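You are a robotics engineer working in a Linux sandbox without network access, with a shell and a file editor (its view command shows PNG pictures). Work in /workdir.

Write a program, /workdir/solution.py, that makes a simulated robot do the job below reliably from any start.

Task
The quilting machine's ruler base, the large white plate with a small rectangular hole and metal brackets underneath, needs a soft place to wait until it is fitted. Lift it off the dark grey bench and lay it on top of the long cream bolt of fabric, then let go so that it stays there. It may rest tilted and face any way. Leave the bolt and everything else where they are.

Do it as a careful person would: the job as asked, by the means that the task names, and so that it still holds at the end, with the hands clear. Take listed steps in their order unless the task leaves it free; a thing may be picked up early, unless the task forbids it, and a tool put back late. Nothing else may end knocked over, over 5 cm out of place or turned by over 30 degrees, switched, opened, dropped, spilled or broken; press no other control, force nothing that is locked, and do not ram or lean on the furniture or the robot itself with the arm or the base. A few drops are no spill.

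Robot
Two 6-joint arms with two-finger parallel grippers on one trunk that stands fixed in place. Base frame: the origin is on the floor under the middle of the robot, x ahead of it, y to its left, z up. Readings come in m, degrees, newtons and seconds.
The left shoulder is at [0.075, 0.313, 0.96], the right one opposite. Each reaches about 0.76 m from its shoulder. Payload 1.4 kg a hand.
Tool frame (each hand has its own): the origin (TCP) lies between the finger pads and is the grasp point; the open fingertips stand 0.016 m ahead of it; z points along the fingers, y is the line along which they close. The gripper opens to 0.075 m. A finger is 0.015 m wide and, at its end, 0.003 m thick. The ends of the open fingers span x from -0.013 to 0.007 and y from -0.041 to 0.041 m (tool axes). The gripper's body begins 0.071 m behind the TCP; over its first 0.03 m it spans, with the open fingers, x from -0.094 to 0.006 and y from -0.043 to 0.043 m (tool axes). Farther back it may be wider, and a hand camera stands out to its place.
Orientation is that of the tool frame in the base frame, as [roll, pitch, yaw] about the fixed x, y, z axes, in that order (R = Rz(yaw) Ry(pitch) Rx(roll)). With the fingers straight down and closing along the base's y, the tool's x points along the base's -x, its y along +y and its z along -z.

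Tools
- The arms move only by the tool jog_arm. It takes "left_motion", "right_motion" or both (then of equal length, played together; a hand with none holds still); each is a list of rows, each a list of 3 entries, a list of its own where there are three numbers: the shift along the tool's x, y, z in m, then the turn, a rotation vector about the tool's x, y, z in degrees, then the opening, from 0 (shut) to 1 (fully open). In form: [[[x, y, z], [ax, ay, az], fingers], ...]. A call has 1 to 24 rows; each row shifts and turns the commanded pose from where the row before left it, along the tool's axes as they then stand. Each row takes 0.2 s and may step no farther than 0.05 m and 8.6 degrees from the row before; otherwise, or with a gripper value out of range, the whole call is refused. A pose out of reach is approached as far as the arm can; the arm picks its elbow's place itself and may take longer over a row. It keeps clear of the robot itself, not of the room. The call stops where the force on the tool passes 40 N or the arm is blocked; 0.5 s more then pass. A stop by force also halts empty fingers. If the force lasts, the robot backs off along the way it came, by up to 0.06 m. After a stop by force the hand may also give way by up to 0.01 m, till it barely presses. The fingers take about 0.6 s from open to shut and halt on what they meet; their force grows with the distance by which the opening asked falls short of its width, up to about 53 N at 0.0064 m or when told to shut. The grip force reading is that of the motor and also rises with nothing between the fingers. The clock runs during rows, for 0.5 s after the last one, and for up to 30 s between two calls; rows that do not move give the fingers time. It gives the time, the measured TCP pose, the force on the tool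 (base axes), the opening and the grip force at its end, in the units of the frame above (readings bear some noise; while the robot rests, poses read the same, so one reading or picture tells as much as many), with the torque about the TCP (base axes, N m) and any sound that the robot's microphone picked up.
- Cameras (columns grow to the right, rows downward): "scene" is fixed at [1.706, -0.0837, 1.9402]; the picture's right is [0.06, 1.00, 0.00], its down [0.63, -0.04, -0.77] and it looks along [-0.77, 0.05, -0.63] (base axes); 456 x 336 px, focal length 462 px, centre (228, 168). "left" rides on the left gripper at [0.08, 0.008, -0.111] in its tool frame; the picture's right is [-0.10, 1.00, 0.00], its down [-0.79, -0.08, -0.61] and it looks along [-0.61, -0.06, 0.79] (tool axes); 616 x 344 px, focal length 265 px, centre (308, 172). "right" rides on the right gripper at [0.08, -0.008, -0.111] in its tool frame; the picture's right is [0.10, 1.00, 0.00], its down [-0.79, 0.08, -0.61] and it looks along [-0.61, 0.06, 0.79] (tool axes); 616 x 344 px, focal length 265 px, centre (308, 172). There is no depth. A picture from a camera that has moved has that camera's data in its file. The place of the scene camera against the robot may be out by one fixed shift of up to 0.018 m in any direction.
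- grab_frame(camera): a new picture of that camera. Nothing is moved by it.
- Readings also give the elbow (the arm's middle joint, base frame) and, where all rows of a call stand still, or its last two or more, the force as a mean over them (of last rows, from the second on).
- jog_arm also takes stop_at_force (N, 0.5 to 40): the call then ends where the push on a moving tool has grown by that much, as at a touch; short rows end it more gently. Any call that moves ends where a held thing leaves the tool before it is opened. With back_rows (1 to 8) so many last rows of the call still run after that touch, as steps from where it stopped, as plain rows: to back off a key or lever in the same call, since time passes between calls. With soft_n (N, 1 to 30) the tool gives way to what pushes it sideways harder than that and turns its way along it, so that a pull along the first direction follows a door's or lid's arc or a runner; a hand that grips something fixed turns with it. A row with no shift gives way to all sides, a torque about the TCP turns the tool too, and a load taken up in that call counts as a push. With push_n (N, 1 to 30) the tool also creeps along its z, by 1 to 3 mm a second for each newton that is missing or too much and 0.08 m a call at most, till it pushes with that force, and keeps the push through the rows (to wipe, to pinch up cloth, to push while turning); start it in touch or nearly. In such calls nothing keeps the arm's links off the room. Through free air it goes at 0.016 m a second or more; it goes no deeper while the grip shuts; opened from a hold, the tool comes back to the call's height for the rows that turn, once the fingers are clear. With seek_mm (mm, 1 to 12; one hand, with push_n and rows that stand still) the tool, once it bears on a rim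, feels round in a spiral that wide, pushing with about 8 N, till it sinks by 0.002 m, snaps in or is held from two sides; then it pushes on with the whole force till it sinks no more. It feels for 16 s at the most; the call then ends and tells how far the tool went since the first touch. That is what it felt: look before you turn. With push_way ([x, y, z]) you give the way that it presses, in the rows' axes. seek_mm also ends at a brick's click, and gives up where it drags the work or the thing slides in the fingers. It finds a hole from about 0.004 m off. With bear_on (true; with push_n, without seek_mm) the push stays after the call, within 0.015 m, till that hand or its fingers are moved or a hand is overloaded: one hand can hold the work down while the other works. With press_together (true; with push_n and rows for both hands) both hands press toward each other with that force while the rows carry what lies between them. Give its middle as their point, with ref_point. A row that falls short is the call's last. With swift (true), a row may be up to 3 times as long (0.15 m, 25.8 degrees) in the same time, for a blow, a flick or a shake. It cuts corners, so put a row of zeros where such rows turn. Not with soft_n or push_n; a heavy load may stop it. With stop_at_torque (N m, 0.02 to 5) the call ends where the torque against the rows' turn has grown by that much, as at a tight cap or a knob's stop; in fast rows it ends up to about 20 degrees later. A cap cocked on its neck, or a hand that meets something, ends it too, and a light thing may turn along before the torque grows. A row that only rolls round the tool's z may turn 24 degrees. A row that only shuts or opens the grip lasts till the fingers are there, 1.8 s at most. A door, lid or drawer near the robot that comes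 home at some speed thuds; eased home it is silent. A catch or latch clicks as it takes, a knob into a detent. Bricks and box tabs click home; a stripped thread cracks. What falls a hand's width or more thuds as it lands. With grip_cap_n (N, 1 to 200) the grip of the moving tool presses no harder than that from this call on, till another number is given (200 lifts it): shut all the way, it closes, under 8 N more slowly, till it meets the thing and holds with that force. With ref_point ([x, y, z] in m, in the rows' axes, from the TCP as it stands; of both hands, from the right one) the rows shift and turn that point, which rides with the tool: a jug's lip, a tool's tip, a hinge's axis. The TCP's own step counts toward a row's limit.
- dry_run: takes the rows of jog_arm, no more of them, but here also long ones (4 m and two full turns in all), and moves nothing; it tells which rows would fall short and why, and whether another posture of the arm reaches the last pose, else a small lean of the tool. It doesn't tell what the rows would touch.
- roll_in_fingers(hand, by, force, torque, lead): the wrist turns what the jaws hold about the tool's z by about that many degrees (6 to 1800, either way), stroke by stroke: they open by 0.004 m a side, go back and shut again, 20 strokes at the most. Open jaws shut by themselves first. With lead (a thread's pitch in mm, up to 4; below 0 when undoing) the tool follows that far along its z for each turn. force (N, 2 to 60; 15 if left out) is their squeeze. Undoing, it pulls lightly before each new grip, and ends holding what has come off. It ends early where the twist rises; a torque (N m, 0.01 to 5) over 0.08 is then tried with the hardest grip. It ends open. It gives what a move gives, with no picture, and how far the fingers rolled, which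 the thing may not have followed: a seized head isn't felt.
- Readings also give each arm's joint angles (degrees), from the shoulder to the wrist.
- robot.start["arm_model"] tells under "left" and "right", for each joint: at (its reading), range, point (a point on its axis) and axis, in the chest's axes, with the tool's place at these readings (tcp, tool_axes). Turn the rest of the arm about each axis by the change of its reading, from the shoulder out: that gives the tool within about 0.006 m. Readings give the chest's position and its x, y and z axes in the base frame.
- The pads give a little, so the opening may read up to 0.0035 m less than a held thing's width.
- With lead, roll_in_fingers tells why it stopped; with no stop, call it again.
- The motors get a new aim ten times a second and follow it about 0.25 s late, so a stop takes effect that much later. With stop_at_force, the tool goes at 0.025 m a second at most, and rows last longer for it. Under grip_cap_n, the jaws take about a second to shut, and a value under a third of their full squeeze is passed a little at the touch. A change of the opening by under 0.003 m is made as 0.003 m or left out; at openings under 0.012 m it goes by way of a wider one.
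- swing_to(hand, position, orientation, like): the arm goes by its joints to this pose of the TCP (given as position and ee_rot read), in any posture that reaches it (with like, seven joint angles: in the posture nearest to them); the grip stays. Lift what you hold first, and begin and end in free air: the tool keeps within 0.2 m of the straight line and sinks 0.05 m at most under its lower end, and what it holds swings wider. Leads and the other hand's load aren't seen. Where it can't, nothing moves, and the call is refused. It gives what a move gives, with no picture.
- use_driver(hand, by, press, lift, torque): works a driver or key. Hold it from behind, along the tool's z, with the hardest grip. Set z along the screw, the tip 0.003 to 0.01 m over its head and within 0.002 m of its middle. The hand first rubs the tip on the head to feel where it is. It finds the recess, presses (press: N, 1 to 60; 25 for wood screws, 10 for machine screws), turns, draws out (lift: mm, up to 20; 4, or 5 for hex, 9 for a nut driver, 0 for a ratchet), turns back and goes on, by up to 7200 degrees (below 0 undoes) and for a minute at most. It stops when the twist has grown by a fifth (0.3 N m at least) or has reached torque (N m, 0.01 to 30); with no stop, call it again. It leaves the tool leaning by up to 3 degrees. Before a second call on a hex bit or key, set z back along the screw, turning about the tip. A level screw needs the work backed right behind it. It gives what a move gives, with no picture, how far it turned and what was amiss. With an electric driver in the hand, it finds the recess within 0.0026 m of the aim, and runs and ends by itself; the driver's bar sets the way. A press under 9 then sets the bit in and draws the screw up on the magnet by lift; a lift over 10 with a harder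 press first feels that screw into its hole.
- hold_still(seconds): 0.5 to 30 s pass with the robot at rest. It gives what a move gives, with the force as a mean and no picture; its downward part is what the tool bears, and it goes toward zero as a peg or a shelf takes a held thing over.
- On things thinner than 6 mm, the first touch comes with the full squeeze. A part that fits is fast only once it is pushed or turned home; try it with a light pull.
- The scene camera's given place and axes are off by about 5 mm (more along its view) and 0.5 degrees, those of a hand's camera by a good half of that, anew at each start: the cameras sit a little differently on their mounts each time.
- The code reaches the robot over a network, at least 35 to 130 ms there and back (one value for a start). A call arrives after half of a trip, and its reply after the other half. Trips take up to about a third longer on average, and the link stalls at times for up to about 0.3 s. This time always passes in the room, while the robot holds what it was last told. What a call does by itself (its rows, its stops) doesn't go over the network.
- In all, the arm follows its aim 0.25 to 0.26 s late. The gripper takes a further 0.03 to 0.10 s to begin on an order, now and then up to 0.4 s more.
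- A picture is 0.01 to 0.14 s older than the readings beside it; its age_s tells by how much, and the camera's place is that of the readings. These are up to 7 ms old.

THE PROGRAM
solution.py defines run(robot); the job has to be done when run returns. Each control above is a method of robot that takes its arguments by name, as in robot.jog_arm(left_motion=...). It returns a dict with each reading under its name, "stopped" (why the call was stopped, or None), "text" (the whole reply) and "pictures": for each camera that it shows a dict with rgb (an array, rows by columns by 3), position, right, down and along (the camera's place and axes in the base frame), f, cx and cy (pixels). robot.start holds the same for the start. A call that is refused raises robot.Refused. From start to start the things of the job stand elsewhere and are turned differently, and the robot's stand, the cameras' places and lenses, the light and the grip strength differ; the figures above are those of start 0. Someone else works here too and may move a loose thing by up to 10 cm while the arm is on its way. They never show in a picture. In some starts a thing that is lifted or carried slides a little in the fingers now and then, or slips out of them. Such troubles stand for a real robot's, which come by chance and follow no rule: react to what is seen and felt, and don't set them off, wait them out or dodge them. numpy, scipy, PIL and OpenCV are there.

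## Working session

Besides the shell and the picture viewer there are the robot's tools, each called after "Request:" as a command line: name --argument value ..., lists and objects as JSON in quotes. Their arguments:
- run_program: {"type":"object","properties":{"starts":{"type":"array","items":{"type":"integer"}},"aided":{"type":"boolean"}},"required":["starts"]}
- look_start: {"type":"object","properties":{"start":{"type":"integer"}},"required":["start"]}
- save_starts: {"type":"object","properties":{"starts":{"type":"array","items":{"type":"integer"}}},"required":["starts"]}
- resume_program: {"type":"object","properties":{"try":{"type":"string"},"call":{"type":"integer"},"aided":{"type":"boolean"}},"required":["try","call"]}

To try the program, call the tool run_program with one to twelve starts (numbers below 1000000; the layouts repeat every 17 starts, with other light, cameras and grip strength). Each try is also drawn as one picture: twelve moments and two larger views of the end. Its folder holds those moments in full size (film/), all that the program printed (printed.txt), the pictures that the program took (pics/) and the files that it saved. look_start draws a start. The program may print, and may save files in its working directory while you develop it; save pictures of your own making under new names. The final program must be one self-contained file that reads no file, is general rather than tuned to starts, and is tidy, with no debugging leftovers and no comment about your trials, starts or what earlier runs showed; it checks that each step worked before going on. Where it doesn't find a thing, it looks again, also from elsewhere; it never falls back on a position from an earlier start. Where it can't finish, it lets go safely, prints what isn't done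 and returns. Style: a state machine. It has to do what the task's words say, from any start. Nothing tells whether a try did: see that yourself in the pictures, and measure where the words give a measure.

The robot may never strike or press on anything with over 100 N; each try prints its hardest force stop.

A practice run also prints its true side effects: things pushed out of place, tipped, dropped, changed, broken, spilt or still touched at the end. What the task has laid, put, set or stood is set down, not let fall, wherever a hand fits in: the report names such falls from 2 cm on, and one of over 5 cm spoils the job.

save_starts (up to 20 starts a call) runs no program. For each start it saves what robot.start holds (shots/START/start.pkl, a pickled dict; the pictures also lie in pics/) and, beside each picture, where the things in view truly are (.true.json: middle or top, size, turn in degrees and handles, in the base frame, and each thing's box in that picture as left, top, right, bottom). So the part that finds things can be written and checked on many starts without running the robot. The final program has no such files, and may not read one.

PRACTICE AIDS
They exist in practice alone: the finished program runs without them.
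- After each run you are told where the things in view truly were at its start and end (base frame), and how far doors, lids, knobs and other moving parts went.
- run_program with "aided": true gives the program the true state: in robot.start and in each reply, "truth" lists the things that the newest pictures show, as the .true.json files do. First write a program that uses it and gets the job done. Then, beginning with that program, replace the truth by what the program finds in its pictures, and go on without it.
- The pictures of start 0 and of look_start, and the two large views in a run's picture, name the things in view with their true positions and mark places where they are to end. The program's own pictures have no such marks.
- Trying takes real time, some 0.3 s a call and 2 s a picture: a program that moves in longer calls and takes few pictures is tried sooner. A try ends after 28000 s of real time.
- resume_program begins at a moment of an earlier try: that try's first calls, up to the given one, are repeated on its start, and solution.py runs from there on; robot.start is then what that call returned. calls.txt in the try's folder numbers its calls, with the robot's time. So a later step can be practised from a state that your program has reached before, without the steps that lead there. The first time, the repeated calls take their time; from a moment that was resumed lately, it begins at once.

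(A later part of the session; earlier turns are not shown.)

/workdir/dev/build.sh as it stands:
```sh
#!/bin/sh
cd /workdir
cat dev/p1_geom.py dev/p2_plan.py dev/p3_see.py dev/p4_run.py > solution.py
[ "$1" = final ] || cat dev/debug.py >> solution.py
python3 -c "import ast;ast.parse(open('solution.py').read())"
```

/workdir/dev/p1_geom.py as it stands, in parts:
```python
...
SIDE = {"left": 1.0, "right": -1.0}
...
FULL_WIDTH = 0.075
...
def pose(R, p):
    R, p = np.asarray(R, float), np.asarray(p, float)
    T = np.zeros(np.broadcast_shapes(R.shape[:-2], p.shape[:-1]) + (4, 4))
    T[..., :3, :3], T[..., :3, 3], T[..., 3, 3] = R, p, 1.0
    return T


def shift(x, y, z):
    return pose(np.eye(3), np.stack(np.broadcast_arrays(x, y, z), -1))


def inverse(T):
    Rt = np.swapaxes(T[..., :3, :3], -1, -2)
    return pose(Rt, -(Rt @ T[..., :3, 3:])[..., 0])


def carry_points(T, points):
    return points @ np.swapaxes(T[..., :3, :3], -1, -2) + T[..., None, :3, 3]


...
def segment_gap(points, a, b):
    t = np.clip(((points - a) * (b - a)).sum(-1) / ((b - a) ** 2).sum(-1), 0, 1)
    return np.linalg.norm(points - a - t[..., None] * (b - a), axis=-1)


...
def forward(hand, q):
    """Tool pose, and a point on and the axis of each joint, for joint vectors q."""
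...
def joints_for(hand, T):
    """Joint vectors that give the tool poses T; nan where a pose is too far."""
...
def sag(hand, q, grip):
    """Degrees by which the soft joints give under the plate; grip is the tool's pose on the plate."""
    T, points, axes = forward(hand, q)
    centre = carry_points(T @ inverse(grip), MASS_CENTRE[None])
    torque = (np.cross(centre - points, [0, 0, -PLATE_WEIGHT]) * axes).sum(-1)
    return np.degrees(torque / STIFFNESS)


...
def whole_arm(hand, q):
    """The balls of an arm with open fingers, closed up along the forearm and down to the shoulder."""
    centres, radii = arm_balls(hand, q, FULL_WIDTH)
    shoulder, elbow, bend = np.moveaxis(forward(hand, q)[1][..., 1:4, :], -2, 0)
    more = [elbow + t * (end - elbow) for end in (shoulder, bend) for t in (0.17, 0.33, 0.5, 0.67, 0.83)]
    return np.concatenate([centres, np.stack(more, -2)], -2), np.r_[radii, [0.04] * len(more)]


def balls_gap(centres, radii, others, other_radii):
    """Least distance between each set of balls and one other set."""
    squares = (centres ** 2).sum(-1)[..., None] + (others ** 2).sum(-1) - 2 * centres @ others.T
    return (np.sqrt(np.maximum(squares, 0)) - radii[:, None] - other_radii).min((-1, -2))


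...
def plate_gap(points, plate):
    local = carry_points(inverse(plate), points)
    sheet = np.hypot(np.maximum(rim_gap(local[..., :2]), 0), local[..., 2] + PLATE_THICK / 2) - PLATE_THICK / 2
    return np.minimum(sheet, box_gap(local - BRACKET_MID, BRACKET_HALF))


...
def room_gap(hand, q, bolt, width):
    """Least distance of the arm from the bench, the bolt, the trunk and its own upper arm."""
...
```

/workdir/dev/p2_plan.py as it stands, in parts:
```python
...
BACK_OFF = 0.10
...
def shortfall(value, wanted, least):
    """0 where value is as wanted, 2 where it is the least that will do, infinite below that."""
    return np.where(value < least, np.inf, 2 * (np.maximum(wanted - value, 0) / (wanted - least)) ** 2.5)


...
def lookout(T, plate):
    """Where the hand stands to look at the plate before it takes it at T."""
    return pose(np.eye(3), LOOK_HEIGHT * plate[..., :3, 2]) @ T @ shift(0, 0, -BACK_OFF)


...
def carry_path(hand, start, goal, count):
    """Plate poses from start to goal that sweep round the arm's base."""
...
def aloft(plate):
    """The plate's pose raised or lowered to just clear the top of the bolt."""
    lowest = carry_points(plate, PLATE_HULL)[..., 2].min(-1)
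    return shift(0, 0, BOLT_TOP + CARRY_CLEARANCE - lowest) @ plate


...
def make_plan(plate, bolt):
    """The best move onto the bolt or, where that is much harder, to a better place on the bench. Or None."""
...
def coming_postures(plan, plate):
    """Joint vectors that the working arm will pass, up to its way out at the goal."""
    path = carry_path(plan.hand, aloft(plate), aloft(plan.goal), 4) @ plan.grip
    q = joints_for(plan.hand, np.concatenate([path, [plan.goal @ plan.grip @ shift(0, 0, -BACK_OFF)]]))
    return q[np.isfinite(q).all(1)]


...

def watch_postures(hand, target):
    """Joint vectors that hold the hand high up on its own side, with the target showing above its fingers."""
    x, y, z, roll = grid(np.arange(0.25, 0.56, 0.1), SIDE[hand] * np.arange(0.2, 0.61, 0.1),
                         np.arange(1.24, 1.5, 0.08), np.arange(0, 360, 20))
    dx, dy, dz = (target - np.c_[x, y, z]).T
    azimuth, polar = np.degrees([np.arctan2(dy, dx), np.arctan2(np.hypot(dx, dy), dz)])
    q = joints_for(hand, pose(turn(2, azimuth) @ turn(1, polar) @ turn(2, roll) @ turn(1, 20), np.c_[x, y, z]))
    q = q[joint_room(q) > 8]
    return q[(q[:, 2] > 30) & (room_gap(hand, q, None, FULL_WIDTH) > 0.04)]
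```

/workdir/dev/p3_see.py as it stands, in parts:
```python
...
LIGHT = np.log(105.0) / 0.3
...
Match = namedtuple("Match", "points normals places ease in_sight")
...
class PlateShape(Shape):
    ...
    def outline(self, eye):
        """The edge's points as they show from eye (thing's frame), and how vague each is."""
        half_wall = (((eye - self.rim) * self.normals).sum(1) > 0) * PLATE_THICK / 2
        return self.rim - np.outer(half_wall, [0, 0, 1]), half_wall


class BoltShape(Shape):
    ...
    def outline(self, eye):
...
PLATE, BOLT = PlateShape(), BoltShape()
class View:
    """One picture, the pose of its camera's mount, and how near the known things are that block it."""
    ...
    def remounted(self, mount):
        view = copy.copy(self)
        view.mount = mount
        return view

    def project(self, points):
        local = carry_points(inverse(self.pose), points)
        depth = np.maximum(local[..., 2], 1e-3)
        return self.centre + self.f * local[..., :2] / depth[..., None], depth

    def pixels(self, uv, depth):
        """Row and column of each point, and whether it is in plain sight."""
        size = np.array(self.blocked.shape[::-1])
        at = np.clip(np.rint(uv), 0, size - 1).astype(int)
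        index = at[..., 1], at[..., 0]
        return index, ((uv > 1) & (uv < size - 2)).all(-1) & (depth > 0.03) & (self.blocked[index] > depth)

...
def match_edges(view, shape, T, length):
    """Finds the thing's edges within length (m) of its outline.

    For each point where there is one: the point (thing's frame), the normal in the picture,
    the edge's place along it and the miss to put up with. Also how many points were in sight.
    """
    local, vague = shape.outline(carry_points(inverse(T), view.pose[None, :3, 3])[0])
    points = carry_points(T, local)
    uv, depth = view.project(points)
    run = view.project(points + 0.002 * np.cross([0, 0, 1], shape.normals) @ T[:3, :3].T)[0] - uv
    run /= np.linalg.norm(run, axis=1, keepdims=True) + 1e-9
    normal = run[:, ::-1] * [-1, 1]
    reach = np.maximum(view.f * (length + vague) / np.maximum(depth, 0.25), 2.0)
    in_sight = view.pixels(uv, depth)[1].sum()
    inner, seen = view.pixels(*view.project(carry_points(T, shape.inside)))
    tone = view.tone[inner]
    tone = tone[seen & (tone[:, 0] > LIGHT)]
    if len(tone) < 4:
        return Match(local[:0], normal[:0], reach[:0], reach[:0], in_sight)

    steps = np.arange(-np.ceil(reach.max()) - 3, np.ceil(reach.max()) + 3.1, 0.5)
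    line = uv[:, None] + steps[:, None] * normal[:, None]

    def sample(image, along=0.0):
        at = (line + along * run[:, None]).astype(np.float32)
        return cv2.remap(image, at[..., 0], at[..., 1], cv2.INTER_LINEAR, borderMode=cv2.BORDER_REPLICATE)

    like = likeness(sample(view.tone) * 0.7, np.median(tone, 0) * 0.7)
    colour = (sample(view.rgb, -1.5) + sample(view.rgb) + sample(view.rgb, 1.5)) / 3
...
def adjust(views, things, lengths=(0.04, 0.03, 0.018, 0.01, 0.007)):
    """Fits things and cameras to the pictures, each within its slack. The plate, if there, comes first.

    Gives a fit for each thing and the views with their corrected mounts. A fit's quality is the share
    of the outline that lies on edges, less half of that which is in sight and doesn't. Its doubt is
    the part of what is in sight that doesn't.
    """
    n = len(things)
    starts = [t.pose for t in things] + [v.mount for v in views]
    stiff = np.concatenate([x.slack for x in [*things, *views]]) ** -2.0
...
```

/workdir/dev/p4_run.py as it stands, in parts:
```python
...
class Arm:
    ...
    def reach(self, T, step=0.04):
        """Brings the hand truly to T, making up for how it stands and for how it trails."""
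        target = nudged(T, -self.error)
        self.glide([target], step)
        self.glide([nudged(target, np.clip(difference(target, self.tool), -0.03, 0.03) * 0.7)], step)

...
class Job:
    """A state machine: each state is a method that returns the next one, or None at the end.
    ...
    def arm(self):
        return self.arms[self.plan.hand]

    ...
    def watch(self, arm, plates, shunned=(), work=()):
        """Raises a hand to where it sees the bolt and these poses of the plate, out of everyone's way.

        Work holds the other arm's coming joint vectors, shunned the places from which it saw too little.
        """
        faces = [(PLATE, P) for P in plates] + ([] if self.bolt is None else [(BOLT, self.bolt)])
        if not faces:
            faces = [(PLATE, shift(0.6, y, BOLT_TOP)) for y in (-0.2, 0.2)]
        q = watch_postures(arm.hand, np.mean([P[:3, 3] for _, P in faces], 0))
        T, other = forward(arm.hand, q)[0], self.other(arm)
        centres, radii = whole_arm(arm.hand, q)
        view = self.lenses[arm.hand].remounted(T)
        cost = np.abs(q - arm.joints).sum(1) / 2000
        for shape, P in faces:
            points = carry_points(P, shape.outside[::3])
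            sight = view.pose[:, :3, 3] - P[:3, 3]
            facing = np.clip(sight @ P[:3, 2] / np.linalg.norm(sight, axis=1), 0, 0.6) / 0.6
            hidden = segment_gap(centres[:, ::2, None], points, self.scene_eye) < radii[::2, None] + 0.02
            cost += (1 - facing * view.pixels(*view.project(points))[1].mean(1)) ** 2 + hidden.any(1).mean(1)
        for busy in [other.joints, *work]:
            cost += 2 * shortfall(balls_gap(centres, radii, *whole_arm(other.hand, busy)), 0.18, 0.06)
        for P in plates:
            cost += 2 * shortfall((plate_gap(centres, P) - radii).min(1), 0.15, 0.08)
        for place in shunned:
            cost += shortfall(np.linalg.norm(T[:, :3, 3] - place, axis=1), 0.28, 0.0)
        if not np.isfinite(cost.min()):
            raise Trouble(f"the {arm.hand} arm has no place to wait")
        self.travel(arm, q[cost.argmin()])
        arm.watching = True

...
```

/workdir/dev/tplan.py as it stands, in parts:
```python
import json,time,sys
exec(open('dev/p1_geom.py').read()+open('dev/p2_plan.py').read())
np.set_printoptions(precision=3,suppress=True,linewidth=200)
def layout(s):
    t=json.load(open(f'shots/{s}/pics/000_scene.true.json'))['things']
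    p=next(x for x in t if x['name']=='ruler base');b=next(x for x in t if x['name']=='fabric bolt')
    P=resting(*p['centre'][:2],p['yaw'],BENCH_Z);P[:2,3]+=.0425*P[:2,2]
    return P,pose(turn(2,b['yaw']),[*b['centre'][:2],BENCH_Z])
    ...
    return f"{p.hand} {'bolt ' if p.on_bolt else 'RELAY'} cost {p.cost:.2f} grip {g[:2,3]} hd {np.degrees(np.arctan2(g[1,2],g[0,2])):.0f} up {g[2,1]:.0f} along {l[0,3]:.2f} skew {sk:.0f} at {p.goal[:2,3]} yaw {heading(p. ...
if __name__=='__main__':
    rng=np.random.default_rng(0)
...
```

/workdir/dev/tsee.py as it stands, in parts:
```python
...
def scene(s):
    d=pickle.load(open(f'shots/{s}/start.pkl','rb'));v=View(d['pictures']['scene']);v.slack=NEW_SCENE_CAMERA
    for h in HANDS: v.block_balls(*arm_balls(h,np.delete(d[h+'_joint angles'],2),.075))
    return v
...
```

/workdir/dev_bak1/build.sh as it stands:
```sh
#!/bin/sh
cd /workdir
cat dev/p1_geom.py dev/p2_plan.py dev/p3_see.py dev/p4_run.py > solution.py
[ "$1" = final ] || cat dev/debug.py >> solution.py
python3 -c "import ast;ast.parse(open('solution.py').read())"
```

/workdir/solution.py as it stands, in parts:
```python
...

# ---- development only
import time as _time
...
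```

View /workdir/runs/018_start7/v24_look.jpg

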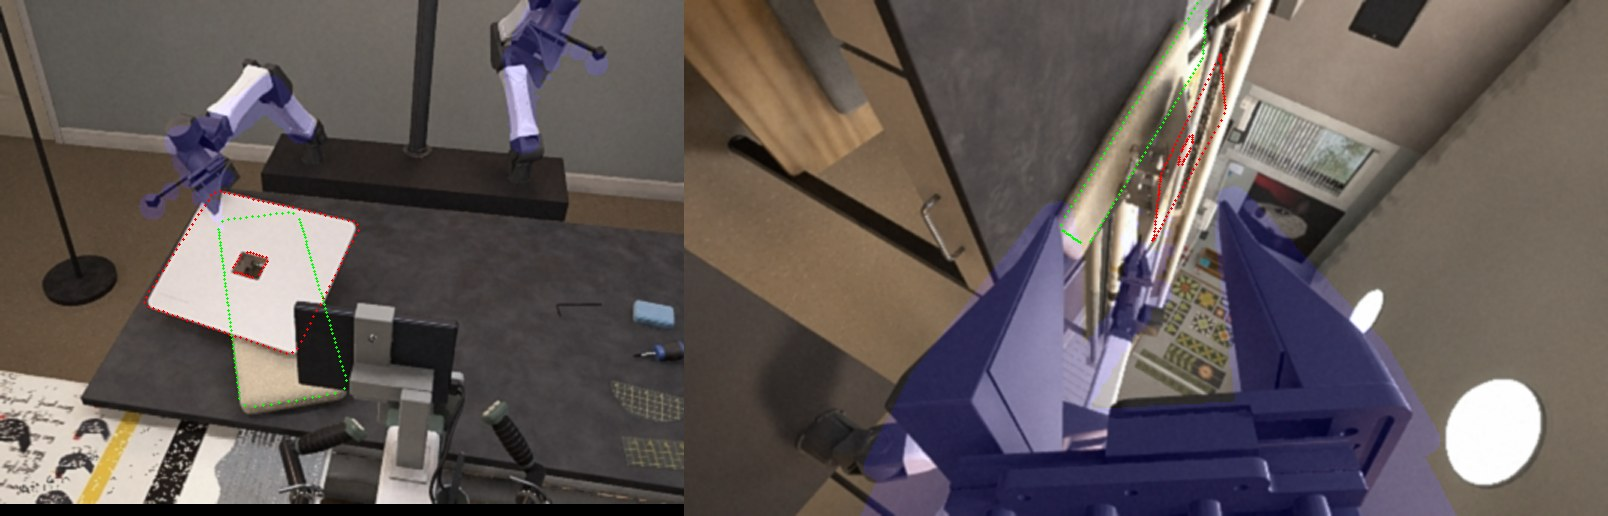

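View /workdir/runs/018_start18/film.png

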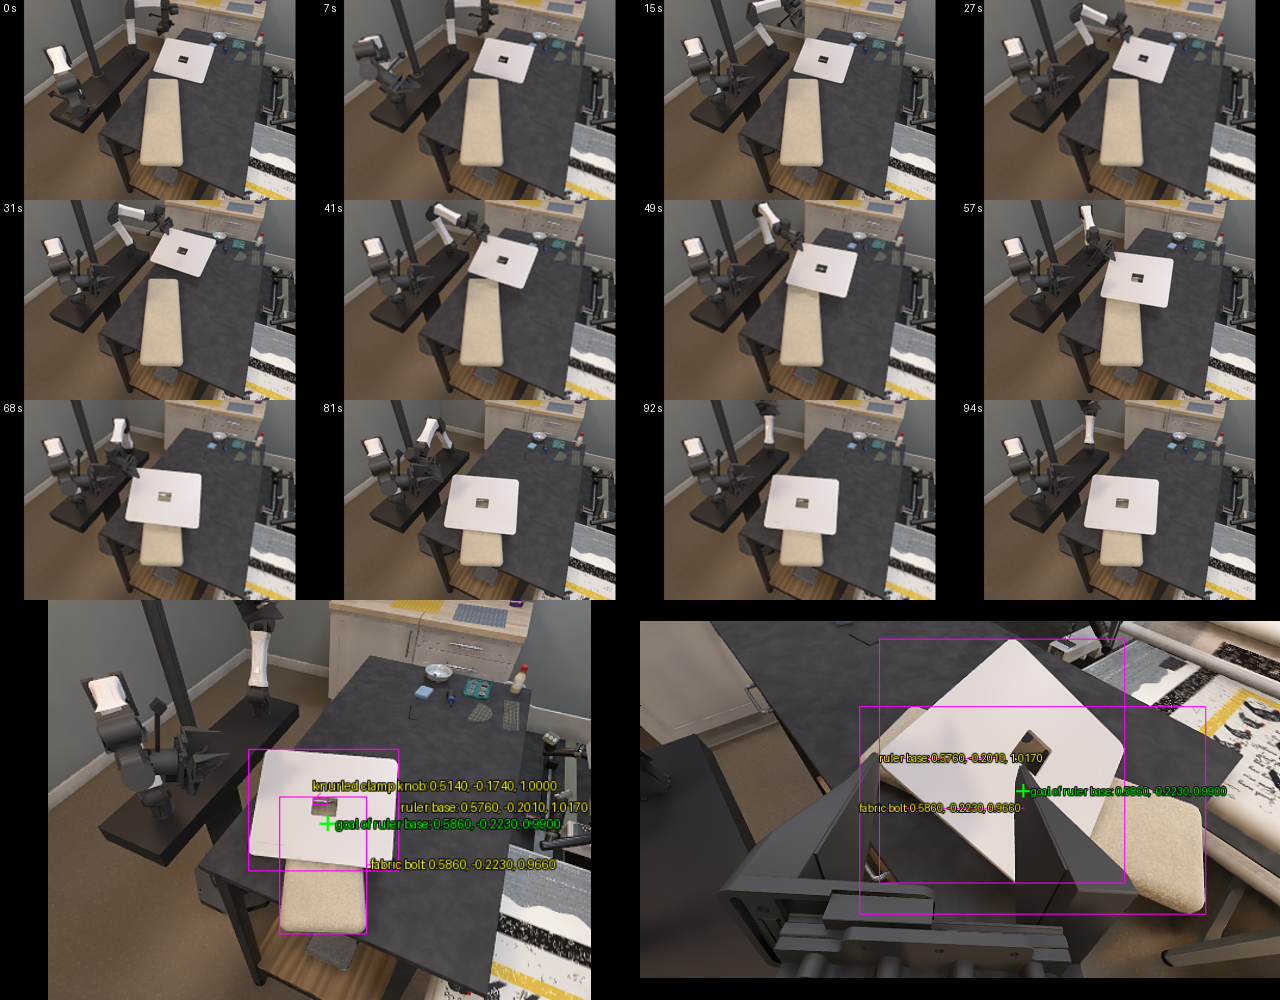

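```bash
cd /workdir && cat > /tmp/w.py <<'E'
import pickle,json
exec(''.join(open(f'/workdir/dev/{n}.py').read() for n in ('p1_geom','p2_plan','p3_see')))
exec(open('dev/tplan.py').read().split("if __name__")[0].replace("exec(open('dev/p1_geom.py').read()+open('dev/p2_plan.py').read())",""))
st=pickle.load(open('shots/7/start.pkl','rb')); v=View(st['pictures']['scene'])
def back(u,w,z):
    d=v.pose[:3,:3]@np.r_[(np.array([u,w])-v.centre)/v.f,1]; o=v.pose[:3,3]; return o+d*(z-o[2])/d[2]
print('lamp',back(53,185,0),'wall foot',back(100,100,0),back(420,128,0))
for s in (1,2,16,0,4,12):
    P,B=layout(s); p=make_plan(P,B); W=coming_postures(p,P)
    q=watch_postures('right',(P[:3,3]+p.goal[:3,3]+B[:3,3])/3)
    c,r=whole_arm('right',q); T=forward('right',q)[0]
    G=np.array([balls_gap(c,r,*whole_arm('left',w)) for w in W]); cmd=W[-2]-sag('left',W[-2],p.grip)
    g2=balls_gap(c,r,*whole_arm('left',cmd))
    g=np.minimum(G.min(0),g2); k=g.argmax()
    print(s,len(q),'best',G[:,k],g2[k].round(3),T[k,:3,3],q[k].round(),'n>.06',(g>.06).sum(),'retreat',forward('left',W[-1])[0][:3,3])
E
python3 /tmp/w.py; grep "jog_a r" runs/018_start18/log.txt | cut -c1-100
```

```text
lamp [-0.238 -1.409  0.   ] wall foot [-1.334 -1.551  0.   ] [-1.375  1.01   0.   ]
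1 5 best [0.468 0.396 0.242 0.072 0.058] 0.015 [ 0.25 -0.3   1.24] [ 15. -42.  89.  75.  92. -91.] n>.06 0 retreat [ 0.332 -0.188  1.117]
2 6 best [0.469 0.395 0.239 0.075 0.048] 0.02 [ 0.25 -0.3   1.24] [ 13. -43.  90.  74.  89. -92.] n>.06 0 retreat [ 0.337 -0.192  1.117]
16 8 best [0.468 0.396 0.245 0.084 0.056] 0.032 [ 0.25 -0.3   1.24] [ 14. -43.  91.  74.  91. -91.] n>.06 0 retreat [ 0.347 -0.185  1.117]
0 7 best [0.473 0.41  0.265 0.124 0.079] 0.083 [ 0.25 -0.3   1.24] [  0. -45.  92.  72.  75. -99.] n>.06 1 retreat [ 0.38  -0.152  1.117]
4 6 best [0.471 0.49  0.445 0.348 0.392] 0.308 [ 0.25 -0.3   1.24] [ 14. -43.  90.  75.  90. -92.] n>.06 6 retreat [0.532 0.011 1.08 ]
12 8 best [0.474 0.378 0.247 0.107 0.079] 0.061 [ 0.25 -0.3   1.24] [ 16. -44.  91.  73.  93. -90.] n>.06 1 retreat [ 0.366 -0.16   1.117]
      jog_a r t 6.8 q [-43.6 -11.6  78.7  83.6  53.7  55. ] off [  7.4  -1.2  16.   -3.7 -37.8  53.8
      jog_a r t 10.2 q [-36.3 -12.6  94.8  79.9  16.3 108.3] off [ 0.1 -0.2 -0.1  0.  -0.4  0.5] e [
```

```bash
cd /workdir && cat > /tmp/w2.py <<'E'
exec(''.join(open(f'/workdir/dev/{n}.py').read() for n in ('p1_geom','p2_plan')))
qr=np.array([-36.3,-12.6,94.8,79.9,16.3,108.3])
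for q in ([64.1,28.2,70.2,-9.5,156.6,89.9],[64.8,30.2,67.5,-8,158,91],[76,28.5,80.6,14.2,163.7,97.2]):
    q=np.array(q);a=whole_arm('left',q); b=whole_arm('right',qr)
    D=np.linalg.norm(a[0][:,None]-b[0],axis=-1)-a[1][:,None]-b[1]
    print(D.min().round(3),np.unravel_index(D.argmin(),D.shape),room_gap('left',q,None,.008).round(3),forward('left',q)[0][:3,3].round(3),forward('right',qr)[0][:3,3].round(3))
E
python3 /tmp/w2.py; grep -n "swing_to" runs/018_start18/calls.txt | sed -n '58,66p' | cut -c1-300
```

```text
-0.009 (np.int64(15), np.int64(0)) 0.116 [ 0.433 -0.159  1.22 ] [ 0.351 -0.301  1.238]
-0.014 (np.int64(15), np.int64(0)) 0.112 [ 0.432 -0.167  1.216] [ 0.351 -0.301  1.238]
0.093 (np.int64(15), np.int64(24)) 0.065 [ 0.333 -0.184  1.084] [ 0.351 -0.301  1.238]
83:83 72.4 s swing_to
84:84 73.2 s swing_to
85:85 74.0 s swing_to
86:86 74.8 s swing_to
87:87 75.5 s swing_to
88:88 76.3 s swing_to
```

```bash
cd /workdir && python3 - <<'E'
p='dev/p2_plan.py'; s=open(p).read()
a=s.index('def watch_postures')
s=s[:a]+'''def high_postures(hand, rng):
    """Many joint vectors that hold the hand high up on its own side, and the tool's poses there."""
    q = rng.uniform([-80, -50, 35, 0, 14, -106], [50, 45, 135, 80, 166, 106], (100000, 6))
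    T = forward(hand, q)[0]
    x, y, z = (T[:, :3, 3] * [1, SIDE[hand], 1]).T
    ok = (x > 0.15) & (y > 0.15) & (y < 0.68) & (z > 1.22) & (T[:, 2, 2] < 0)
    return q[ok], T[ok]
'''
s=s.replace('''    """Joint vectors that the working arm will pass, up to its way out at the goal."""
    path = carry_path(plan.hand, aloft(plate), aloft(plan.goal), 4) @ plan.grip
    q = joints_for(plan.hand, np.concatenate([path, [plan.goal @ plan.grip @ shift(0, 0, -BACK_OFF)]]))
    return q[np.isfinite(q).all(1)]
''','''    """Joint vectors that the working arm will pass, or be told in order to bear the plate."""
    carrying = joints_for(plan.hand, carry_path(plan.hand, aloft(plate), aloft(plan.goal), 4) @ plan.grip)
    ends = np.array([lookout(plate @ plan.grip, plate), plan.goal @ plan.grip @ shift(0, 0, -BACK_OFF)])
    q = np.vstack([carrying, carrying - 1.3 * sag(plan.hand, carrying, plan.grip), joints_for(plan.hand, ends)])
    return q[np.isfinite(q).all(1)]
''')
open(p,'w').write(s)

p='dev/p3_see.py'; s=open(p).read()
s=s.replace('''    local, vague = shape.outline(carry_points(inverse(T), view.pose[None, :3, 3])[0])
''','''    eye = carry_points(inverse(T), view.pose[None, :3, 3])[0]
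    local, vague = shape.outline(eye)
''')
s=s.replace('''    tone = tone[seen & (tone[:, 0] > LIGHT)]
    if len(tone) < 4:
        return Match(local[:0], normal[:0], reach[:0], reach[:0], in_sight)
''','''    tone = tone[seen & (tone[:, 0] > LIGHT)]
    edge_on = eye[2] < 0.2 * np.linalg.norm(eye)
    if edge_on or len(tone) < 4:
        return Match(local[:0], normal[:0], reach[:0], reach[:0], 0 if edge_on else in_sight)
''')
open(p,'w').write(s)

p='dev/p4_run.py'; s=open(p).read()
a=s.index('        q = watch_postures('); b=s.index('        if not np.isfinite(cost.min())')
s=s[:a]+'''        q, T = high_postures(arm.hand, self.rng)
        view, other = self.lenses[arm.hand].remounted(T), self.other(arm)
        middles = np.array([P[:3, 3] for _, P in faces])
        off_centre = np.linalg.norm(view.project(middles)[0] - view.centre * [1, 0.55], axis=-1).mean(1) / view.f
        near = np.argsort(off_centre)[:1500]
        q, T, view = q[near], T[near], view.remounted(T[near])
        centres, radii = whole_arm(arm.hand, q)
        cost = np.abs(q - arm.joints).sum(1) / 2000 + shortfall(room_gap(arm.hand, q, None, FULL_WIDTH), 0.06, 0.03)
        for shape, P in faces:
            points = carry_points(P, shape.outside[::3])
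            sight = view.pose[:, :3, 3] - P[:3, 3]
            facing = np.clip(sight @ P[:3, 2] / np.linalg.norm(sight, axis=1), 0, 0.6) / 0.6
            hidden = segment_gap(centres[:, ::2, None], points, self.scene_eye) < radii[::2, None] + 0.02
            cost += (1 - facing * view.pixels(*view.project(points))[1].mean(1)) ** 2 + hidden.any(1).mean(1)
        gaps = np.min([balls_gap(centres, radii, *whole_arm(other.hand, busy)) for busy in [other.joints, *work]], 0)
        cost += 3 * shortfall(gaps, 0.2, 0.0)
        for P in plates:
            cost += 2 * shortfall((plate_gap(centres, P) - radii).min(1), 0.15, 0.06)
        for place in shunned:
            cost += shortfall(np.linalg.norm(T[:, :3, 3] - place, axis=1), 0.28, 0.0)
'''+s[b:]
open(p,'w').write(s)
E
sh dev/build.sh final; cat > dev/twatch.py <<'E'
import pickle,json,time,sys
exec(open('solution.py').read().split('# ---- development only')[0])
exec(open('dev/tplan.py').read().split("if __name__")[0].replace("exec(open('dev/p1_geom.py').read()+open('dev/p2_plan.py').read())",""))
from PIL import Image
class R:
    Refused=Exception
ims=[]
for s in range(17):
    r=R(); r.start=pickle.load(open(f'shots/{s}/start.pkl','rb')); j=Job(r); j.plate,j.bolt=layout(s); p=make_plan(j.plate,j.bolt)
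    if not p.on_bolt: j.plate=p.goal; p=make_plan(j.plate,j.bolt)
    j.plan=p; got=[]; j.travel=lambda arm,q: got.append(q); t=time.time(); arm=j.other(j.arm); W=coming_postures(p,j.plate)
    j.watch(arm,[j.plate,aloft(p.goal)],work=W); q=got[0]; T=forward(arm.hand,q)[0]
    print(s,arm.hand,q.round(),T[:3,3],'gap',min(balls_gap(*whole_arm(arm.hand,q),*whole_arm(p.hand,w)) for w in W).round(3),f'{time.time()-t:.2f}s')
    v=j.lenses[arm.hand].remounted(T); im=np.zeros((344,616,3),np.uint8); im[np.isfinite(v.blocked)]=(60,60,120)
    for sh,P,c in((PLATE,j.plate,(255,0,0)),(PLATE,aloft(p.goal),(255,200,0)),(BOLT,j.bolt,(0,255,0))):
        for u in v.project(carry_points(P,sh.rim))[0]: cv2.circle(im,[int(np.clip(a,-999,999)) for a in u],3,c,-1)
    ims.append(np.pad(im[::2,::2],((2,2),(2,2),(0,0)),constant_values=255))
ims+=[ims[0]*0]*3
Image.fromarray(np.vstack([np.hstack(ims[k:k+4]) for k in range(0,20,4)])).save('/tmp/w.png')
E
python3 dev/twatch.py
```

```text
0 right [-50. -20.  77.  52.  34. -72.] [ 0.334 -0.448  1.314] gap 0.159 0.42s
1 right [-19. -33.  49.  76.  72. -80.] [ 0.186 -0.334  1.417] gap 0.126 0.37s
2 right [ -5. -31.  51.  75.  95. -73.] [ 0.201 -0.37   1.403] gap 0.131 0.39s
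3 right [ 32. -39.  71.  78. 127. -92.] [ 0.217 -0.36   1.343] gap 0.16 0.36s
4 right [-57.  -5.  69.  44.  17. -79.] [ 0.371 -0.508  1.324] gap 0.408 0.34s
5 right [-59.  -4.  47.  78.  35. -78.] [ 0.306 -0.494  1.33 ] gap 0.172 0.33s
6 right [-53.  11.  42.  64.  32. -75.] [ 0.394 -0.549  1.313] gap 0.366 0.37s
7 left [-16.  11.  39.  50.  37. -94.] [0.494 0.311 1.395] gap 0.188 0.35s
8 right [-56. -20.  65.  59.  27. -77.] [ 0.302 -0.427  1.367] gap 0.398 0.33s
9 right [-35. -34.  80.  74.  64. -50.] [ 0.249 -0.381  1.252] gap 0.277 0.31s
10 right [-54.   5.  37.  68.  15. -89.] [ 0.366 -0.471  1.388] gap 0.226 0.32s
11 right [-50. -20.  77.  52.  34. -72.] [ 0.334 -0.448  1.314] gap 0.169 0.32s
12 right [-53. -29.  73.  56.  37. -77.] [ 0.279 -0.41   1.363] gap 0.149 0.35s
13 right [-53.  11.  42.  64.  32. -75.] [ 0.394 -0.549  1.313] gap 0.245 0.34s
14 right [-48.  -8.  39.  76.  42. -80.] [ 0.307 -0.438  1.392] gap 0.176 0.32s
15 right [-56. -26.  54.  76.  45. -71.] [ 0.232 -0.399  1.371] gap 0.274 0.33s
16 right [-19. -33.  49.  76.  72. -80.] [ 0.186 -0.334  1.417] gap 0.142 0.36s
```

View /tmp/w.png

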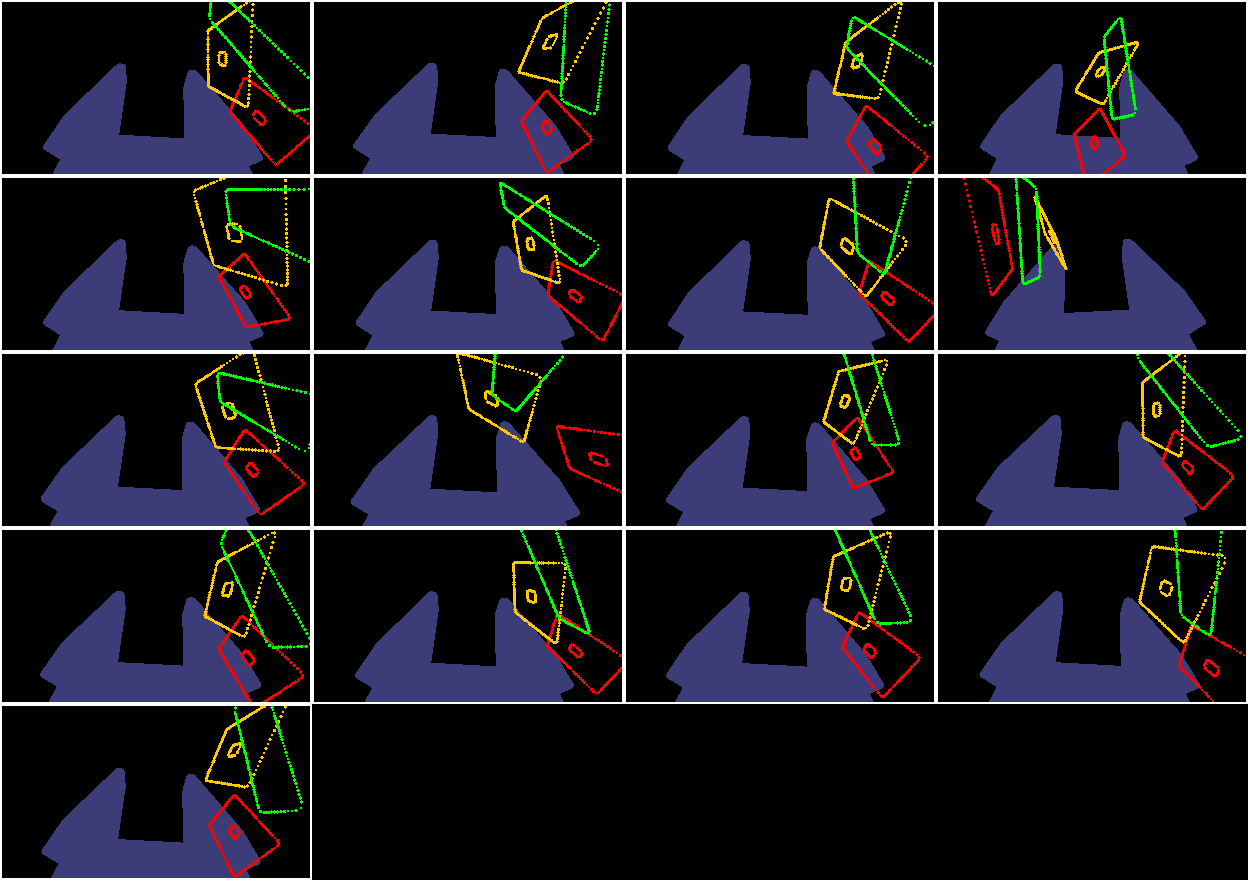

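```bash
cd /workdir && sh dev/build.sh
```

```text
(no output)
```

Request:
run_program --starts '[7,16,18,19,27,28,29,30,31,32,33,34]' --aided true

```text
start 7: the program ran to its end; ended at 181 s after 178 calls; force stops 0; side effects: none; picture: runs/019_start7/film.png
truly, at the start (base frame, m): ruler base middle [0.578, 0.213, 0.974], turned 3.0 degrees; fabric bolt middle [0.798, -0.216, 0.967], turned 22.0 degrees; clamp bracket middle [0.528, 0.24, 1.001], slid to 0.0 (shut -0.002, open 0.0); knurled clamp knob middle [0.525, 0.255, 0.958], turned to 0.0 degrees (shut 0.0, open 1584.0); left bench drawer middle [0.575, 0.424, 0.847], slid to 0.0 (shut 0.0, open 0.34); hex key middle [0.7, 0.4, 0.947], turned -80.0 degrees
truly, at the end (base frame, m): ruler base middle [0.795, -0.236, 1.016], turned 75.0 degrees; fabric bolt middle [0.798, -0.216, 0.966], turned 22.0 degrees
truly, parts that move: clamp bracket slides from -2 (shut) to 0 (open) mm: 0 at the start, -0.1 to 0 on the way, 0 at the end; knurled clamp knob turns from 0 (shut) to 1584 (open) degrees: 0 at the start, 0 to 0.1 on the way, 0.1 at the end; left bench drawer slides from 0 (shut) to 340 (open) mm: 0 at the start, 0 to 0 on the way, 0 at the end; right bench drawer slides from 0 (shut) to 340 (open) mm: 0 at the start, 0 to 0 on the way, 0 at the end
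Done: the ruler base lies on the bolt.

start 16: the program ran to its end; ended at 95 s after 103 calls; force stops 0; side effects: none; picture: runs/019_start16/film.png
truly, at the start (base frame, m): ruler base middle [0.528, 0.263, 0.974], turned 3.0 degrees; fabric bolt middle [0.628, -0.203, 0.967], turned 138.0 degrees; clamp bracket middle [0.478, 0.29, 1.001], slid to 0.0 (shut -0.002, open 0.0); left bench drawer middle [0.525, 0.474, 0.847], slid to 0.0 (shut 0.0, open 0.34); hex key middle [0.65, 0.45, 0.947], turned -80.0 degrees
truly, at the end (base frame, m): ruler base middle [0.59, -0.191, 1.016], turned 26.0 degrees; fabric bolt middle [0.628, -0.203, 0.966], turned 137.0 degrees
truly, parts that move: clamp bracket slides from -2 (shut) to 0 (open) mm: 0 at the start, 0 to 0 on the way, 0 at the end; left bench drawer slides from 0 (shut) to 340 (open) mm: 0 at the start, 0 to 0 on the way, 0 at the end; knurled clamp knob turns from 0 (shut) to 1584 (open) degrees: 0 at the start, 0 to 0.7 on the way, 0.7 at the end; right bench drawer slides from 0 (shut) to 340 (open) mm: 0 at the start, 0 to 0 on the way, 0 at the end
Done: the ruler base lies on the bolt.

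start 18: the program ran to its end; ended at 91 s after 99 calls; force stops 0; side effects: none; picture: runs/019_start18/film.png
truly, at the start (base frame, m): ruler base middle [0.528, 0.263, 0.974], turned 3.0 degrees; fabric bolt middle [0.586, -0.223, 0.967], turned 114.0 degrees; clamp bracket middle [0.478, 0.29, 1.001], slid to 0.0 (shut -0.002, open 0.0); left bench drawer middle [0.525, 0.474, 0.847], slid to 0.0 (shut 0.0, open 0.34); terry wiping pad middle [0.65, 0.59, 0.956]
truly, at the end (base frame, m): ruler base middle [0.576, -0.209, 1.017], turned 22.0 degrees; fabric bolt middle [0.586, -0.223, 0.966], turned 114.0 degrees
truly, parts that move: clamp bracket slides from -2 (shut) to 0 (open) mm: 0 at the start, 0 to 0 on the way, -0 at the end; left bench drawer slides from 0 (shut) to 340 (open) mm: 0 at the start, 0 to 0 on the way, 0 at the end; knurled clamp knob turns from 0 (shut) to 1584 (open) degrees: 0 at the start, 0 to 2.7 on the way, 2.4 at the end; right bench drawer slides from 0 (shut) to 340 (open) mm: 0 at the start, 0 to 0 on the way, 0 at the end
Done: the ruler base lies on the bolt.

start 19: the program ran to its end; ended at 102 s after 110 calls; force stops 0; side effects: none; picture: runs/019_start19/film.png
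truly, at the start (base frame, m): ruler base middle [0.528, 0.263, 0.974], turned 3.0 degrees; fabric bolt middle [0.622, -0.188, 0.967], turned -18.0 degrees; clamp bracket middle [0.478, 0.29, 1.001], slid to 0.0 (shut -0.002, open 0.0); left bench drawer middle [0.525, 0.474, 0.847], slid to 0.0 (shut 0.0, open 0.34); hex key middle [0.65, 0.45, 0.947], turned -80.0 degrees
truly, at the end (base frame, m): ruler base middle [0.565, -0.193, 1.016], turned 29.0 degrees; fabric bolt middle [0.622, -0.188, 0.966], turned -18.0 degrees
truly, parts that move: clamp bracket slides from -2 (shut) to 0 (open) mm: 0 at the start, 0 to 0 on the way, 0 at the end; left bench drawer slides from 0 (shut) to 340 (open) mm: 0 at the start, 0 to 0 on the way, 0 at the end; knurled clamp knob turns from 0 (shut) to 1584 (open) degrees: 0 at the start, 0 to 0 on the way, 0 at the end
Done: the ruler base lies on the bolt.

start 27: the program ran to its end; ended at 94 s after 102 calls; force stops 0; side effects: none; picture: runs/019_start27/film.png
truly, at the start (base frame, m): ruler base middle [0.578, 0.269, 0.974], turned 0.0 degrees; fabric bolt middle [0.757, -0.098, 0.967], turned -29.0 degrees; clamp bracket middle [0.53, 0.298, 1.001], slid to 0.0 (shut -0.002, open 0.0); knurled clamp knob middle [0.527, 0.313, 0.958], turned to 0.0 degrees (shut 0.0, open 1584.0); left bench drawer middle [0.575, 0.474, 0.847], slid to 0.0 (shut 0.0, open 0.34); hex key middle [0.7, 0.45, 0.947], turned -80.0 degrees
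truly, at the end (base frame, m): ruler base middle [0.704, -0.086, 1.016], turned 34.0 degrees; fabric bolt middle [0.757, -0.098, 0.966], turned -29.0 degrees
truly, parts that move: clamp bracket slides from -2 (shut) to 0 (open) mm: 0 at the start, 0 to 0 on the way, 0 at the end; knurled clamp knob turns from 0 (shut) to 1584 (open) degrees: 0 at the start, 0 to 0.2 on the way, 0.2 at the end; left bench drawer slides from 0 (shut) to 340 (open) mm: 0 at the start, 0 to 0 on the way, 0 at the end; right bench drawer slides from 0 (shut) to 340 (open) mm: 0 at the start, 0 to 0 on the way, 0 at the end
Done: the ruler base lies on the bolt.

start 28: the program ran to its end; ended at 96 s after 101 calls; force stops 0; side effects: none; picture: runs/019_start28/film.png
truly, at the start (base frame, m): ruler base middle [0.578, 0.313, 0.974], turned 3.0 degrees; fabric bolt middle [0.708, -0.162, 0.967], turned 148.0 degrees; knurled clamp knob middle [0.525, 0.355, 0.958], turned to 0.0 degrees (shut 0.0, open 1584.0); left bench drawer middle [0.575, 0.524, 0.847], slid to 0.0 (shut 0.0, open 0.34); hex key middle [0.7, 0.5, 0.947], turned -80.0 degrees
truly, at the end (base frame, m): ruler base middle [0.635, -0.137, 1.016], turned 32.0 degrees; fabric bolt middle [0.708, -0.162, 0.966], turned 148.0 degrees
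truly, parts that move: knurled clamp knob turns from 0 (shut) to 1584 (open) degrees: 0 at the start, 0 to 1.1 on the way, 0.6 at the end; left bench drawer slides from 0 (shut) to 340 (open) mm: 0 at the start, 0 to 0 on the way, 0 at the end; clamp bracket slides from -2 (shut) to 0 (open) mm: 0 at the start, 0 to 0 on the way, 0 at the end; right bench drawer slides from 0 (shut) to 340 (open) mm: 0 at the start, 0 to 0 on the way, 0 at the end
Done: the ruler base lies on the bolt.

start 29: the program ran to its end; ended at 109 s after 106 calls; force stops 0; side effects: none; picture: runs/019_start29/film.png
truly, at the start (base frame, m): ruler base middle [0.528, 0.218, 0.974], turned 0.0 degrees; fabric bolt middle [0.65, -0.173, 0.967], turned -37.0 degrees; clamp bracket middle [0.48, 0.248, 1.001], slid to -0.0 (shut -0.002, open 0.0); left bench drawer middle [0.525, 0.424, 0.847], slid to 0.0 (shut 0.0, open 0.34); hex key middle [0.65, 0.4, 0.947], turned -80.0 degrees; terry wiping pad middle [0.65, 0.54, 0.956]
truly, at the end (base frame, m): ruler base middle [0.618, -0.168, 1.016], turned 27.0 degrees; fabric bolt middle [0.65, -0.173, 0.966], turned -37.0 degrees
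truly, parts that move: clamp bracket slides from -2 (shut) to 0 (open) mm: -0 at the start, -0 to -0 on the way, 0 at the end; left bench drawer slides from 0 (shut) to 340 (open) mm: 0 at the start, 0 to 0 on the way, 0 at the end; knurled clamp knob turns from 0 (shut) to 1584 (open) degrees: 0 at the start, 0 to 2.9 on the way, 2.5 at the end
prepare: the right arm has no free way
Done: the ruler base lies on the bolt.

start 30: the program ran to its end; ended at 81 s after 85 calls; force stops 0; side effects: none; picture: runs/019_start30/film.png
truly, at the start (base frame, m): ruler base middle [0.577, 0.267, 0.974], turned 3.0 degrees; fabric bolt middle [0.717, -0.168, 0.967], turned -73.0 degrees; clamp bracket middle [0.527, 0.293, 1.001], slid to 0.0 (shut -0.002, open 0.0); knurled clamp knob middle [0.524, 0.308, 0.958], turned to 0.0 degrees (shut 0.0, open 1584.0); left bench drawer middle [0.575, 0.474, 0.847], slid to 0.0 (shut 0.0, open 0.34)
truly, at the end (base frame, m): ruler base middle [0.711, -0.164, 1.017], turned 10.0 degrees; fabric bolt middle [0.717, -0.168, 0.966], turned -73.0 degrees
truly, parts that move: clamp bracket slides from -2 (shut) to 0 (open) mm: 0 at the start, 0 to 0 on the way, 0 at the end; knurled clamp knob turns from 0 (shut) to 1584 (open) degrees: 0 at the start, 0 to 0 on the way, 0 at the end; left bench drawer slides from 0 (shut) to 340 (open) mm: 0 at the start, 0 to 0 on the way, 0 at the end
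Done: the ruler base lies on the bolt.

start 31: the program ran to its end; ended at 84 s after 89 calls; force stops 0; side effects: none; picture: runs/019_start31/film.png
truly, at the start (base frame, m): ruler base middle [0.578, 0.213, 0.974], turned 3.0 degrees; fabric bolt middle [0.723, -0.237, 0.967], turned 132.0 degrees; clamp bracket middle [0.528, 0.24, 1.001], slid to 0.0 (shut -0.002, open 0.0); knurled clamp knob middle [0.525, 0.255, 0.958], turned to 0.0 degrees (shut 0.0, open 1584.0); left bench drawer middle [0.575, 0.424, 0.847], slid to 0.0 (shut 0.0, open 0.34)
truly, at the end (base frame, m): ruler base middle [0.677, -0.206, 1.016], turned 16.0 degrees; fabric bolt middle [0.723, -0.237, 0.966], turned 132.0 degrees
truly, parts that move: clamp bracket slides from -2 (shut) to 0 (open) mm: 0 at the start, 0 to 0 on the way, 0 at the end; knurled clamp knob turns from 0 (shut) to 1584 (open) degrees: 0 at the start, 0 to 1.3 on the way, 1.3 at the end; left bench drawer slides from 0 (shut) to 340 (open) mm: 0 at the start, 0 to 0 on the way, 0 at the end; right bench drawer slides from 0 (shut) to 340 (open) mm: 0 at the start, 0 to 0 on the way, 0 at the end
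Done: the ruler base lies on the bolt.

start 32: the program ran to its end; ended at 75 s after 78 calls; force stops 0; side effects: none; picture: runs/019_start32/film.png
truly, at the start (base frame, m): ruler base middle [0.528, 0.263, 0.974], turned 3.0 degrees; fabric bolt middle [0.621, -0.195, 0.967], turned 82.0 degrees; clamp bracket middle [0.478, 0.29, 1.001], slid to 0.0 (shut -0.002, open 0.0); left bench drawer middle [0.525, 0.474, 0.847], slid to 0.0 (shut 0.0, open 0.34); terry wiping pad middle [0.65, 0.59, 0.956]
truly, at the end (base frame, m): ruler base middle [0.624, -0.179, 1.017], turned -8.0 degrees; fabric bolt middle [0.621, -0.195, 0.966], turned 82.0 degrees
truly, parts that move: clamp bracket slides from -2 (shut) to 0 (open) mm: 0 at the start, 0 to 0 on the way, 0 at the end; left bench drawer slides from 0 (shut) to 340 (open) mm: 0 at the start, 0 to 0 on the way, 0 at the end; knurled clamp knob turns from 0 (shut) to 1584 (open) degrees: 0 at the start, 0 to 0 on the way, 0 at the end; right bench drawer slides from 0 (shut) to 340 (open) mm: 0 at the start, 0 to 0 on the way, 0 at the end
Done: the ruler base lies on the bolt.

start 33: the program ran to its end; ended at 185 s after 136 calls; force stops 0; side effects: none; picture: runs/019_start33/film.png
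truly, at the start (base frame, m): ruler base middle [0.528, 0.263, 0.974], turned 3.0 degrees; fabric bolt middle [0.628, -0.203, 0.967], turned 138.0 degrees; clamp bracket middle [0.478, 0.29, 1.001], slid to 0.0 (shut -0.002, open 0.0); left bench drawer middle [0.525, 0.474, 0.847], slid to 0.0 (shut 0.0, open 0.34); hex key middle [0.65, 0.45, 0.947], turned -80.0 degrees
truly, at the end (base frame, m): ruler base middle [0.591, -0.187, 1.017], turned 26.0 degrees; fabric bolt middle [0.628, -0.203, 0.966], turned 137.0 degrees
truly, parts that move: clamp bracket slides from -2 (shut) to 0 (open) mm: 0 at the start, 0 to 0 on the way, 0 at the end; left bench drawer slides from 0 (shut) to 340 (open) mm: 0 at the start, 0 to 0 on the way, 0 at the end; right bench drawer slides from 0 (shut) to 340 (open) mm: 0 at the start, 0 to 0 on the way, 0 at the end; knurled clamp knob turns from 0 (shut) to 1584 (open) degrees: 0 at the start, 0 to 0 on the way, 0 at the end
prepare: the right arm has no free way
prepare: the right arm was stopped on its way
prepare: the right arm was stopped on its way
prepare: the right arm has no free way
prepare: the right arm has no free way
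Done: the ruler base lies on the bolt.

start 34: the program ran to its end; ended at 233 s after 148 calls; force stops 0; side effects: none; picture: runs/019_start34/film.png
truly, at the start (base frame, m): ruler base middle [0.528, 0.263, 0.974], turned 3.0 degrees; fabric bolt middle [0.647, -0.126, 0.967], turned 153.0 degrees; clamp bracket middle [0.478, 0.29, 1.001], slid to 0.0 (shut -0.002, open 0.0); left bench drawer middle [0.525, 0.474, 0.847], slid to 0.0 (shut 0.0, open 0.34); hex key middle [0.65, 0.45, 0.947], turned -80.0 degrees; terry wiping pad middle [0.65, 0.59, 0.956]
truly, at the end (base frame, m): ruler base middle [0.625, -0.136, 1.016], turned 31.0 degrees; fabric bolt middle [0.647, -0.126, 0.966], turned 153.0 degrees
truly, parts that move: clamp bracket slides from -2 (shut) to 0 (open) mm: 0 at the start, 0 to 0 on the way, -0 at the end; left bench drawer slides from 0 (shut) to 340 (open) mm: 0 at the start, 0 to 0 on the way, 0 at the end; right bench drawer slides from 0 (shut) to 340 (open) mm: 0 at the start, 0 to 0 on the way, 0 at the end; knurled clamp knob turns from 0 (shut) to 1584 (open) degrees: 0 at the start, 0 to 0.6 on the way, 0.6 at the end
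prepare: the right arm has no free way
prepare: the right arm has no free way
approach: the left arm has no free way
prepare: the right arm has no free way
approach: the left arm has no free way
prepare: the right arm has no free way
Done: the ruler base lies on the bolt.
```

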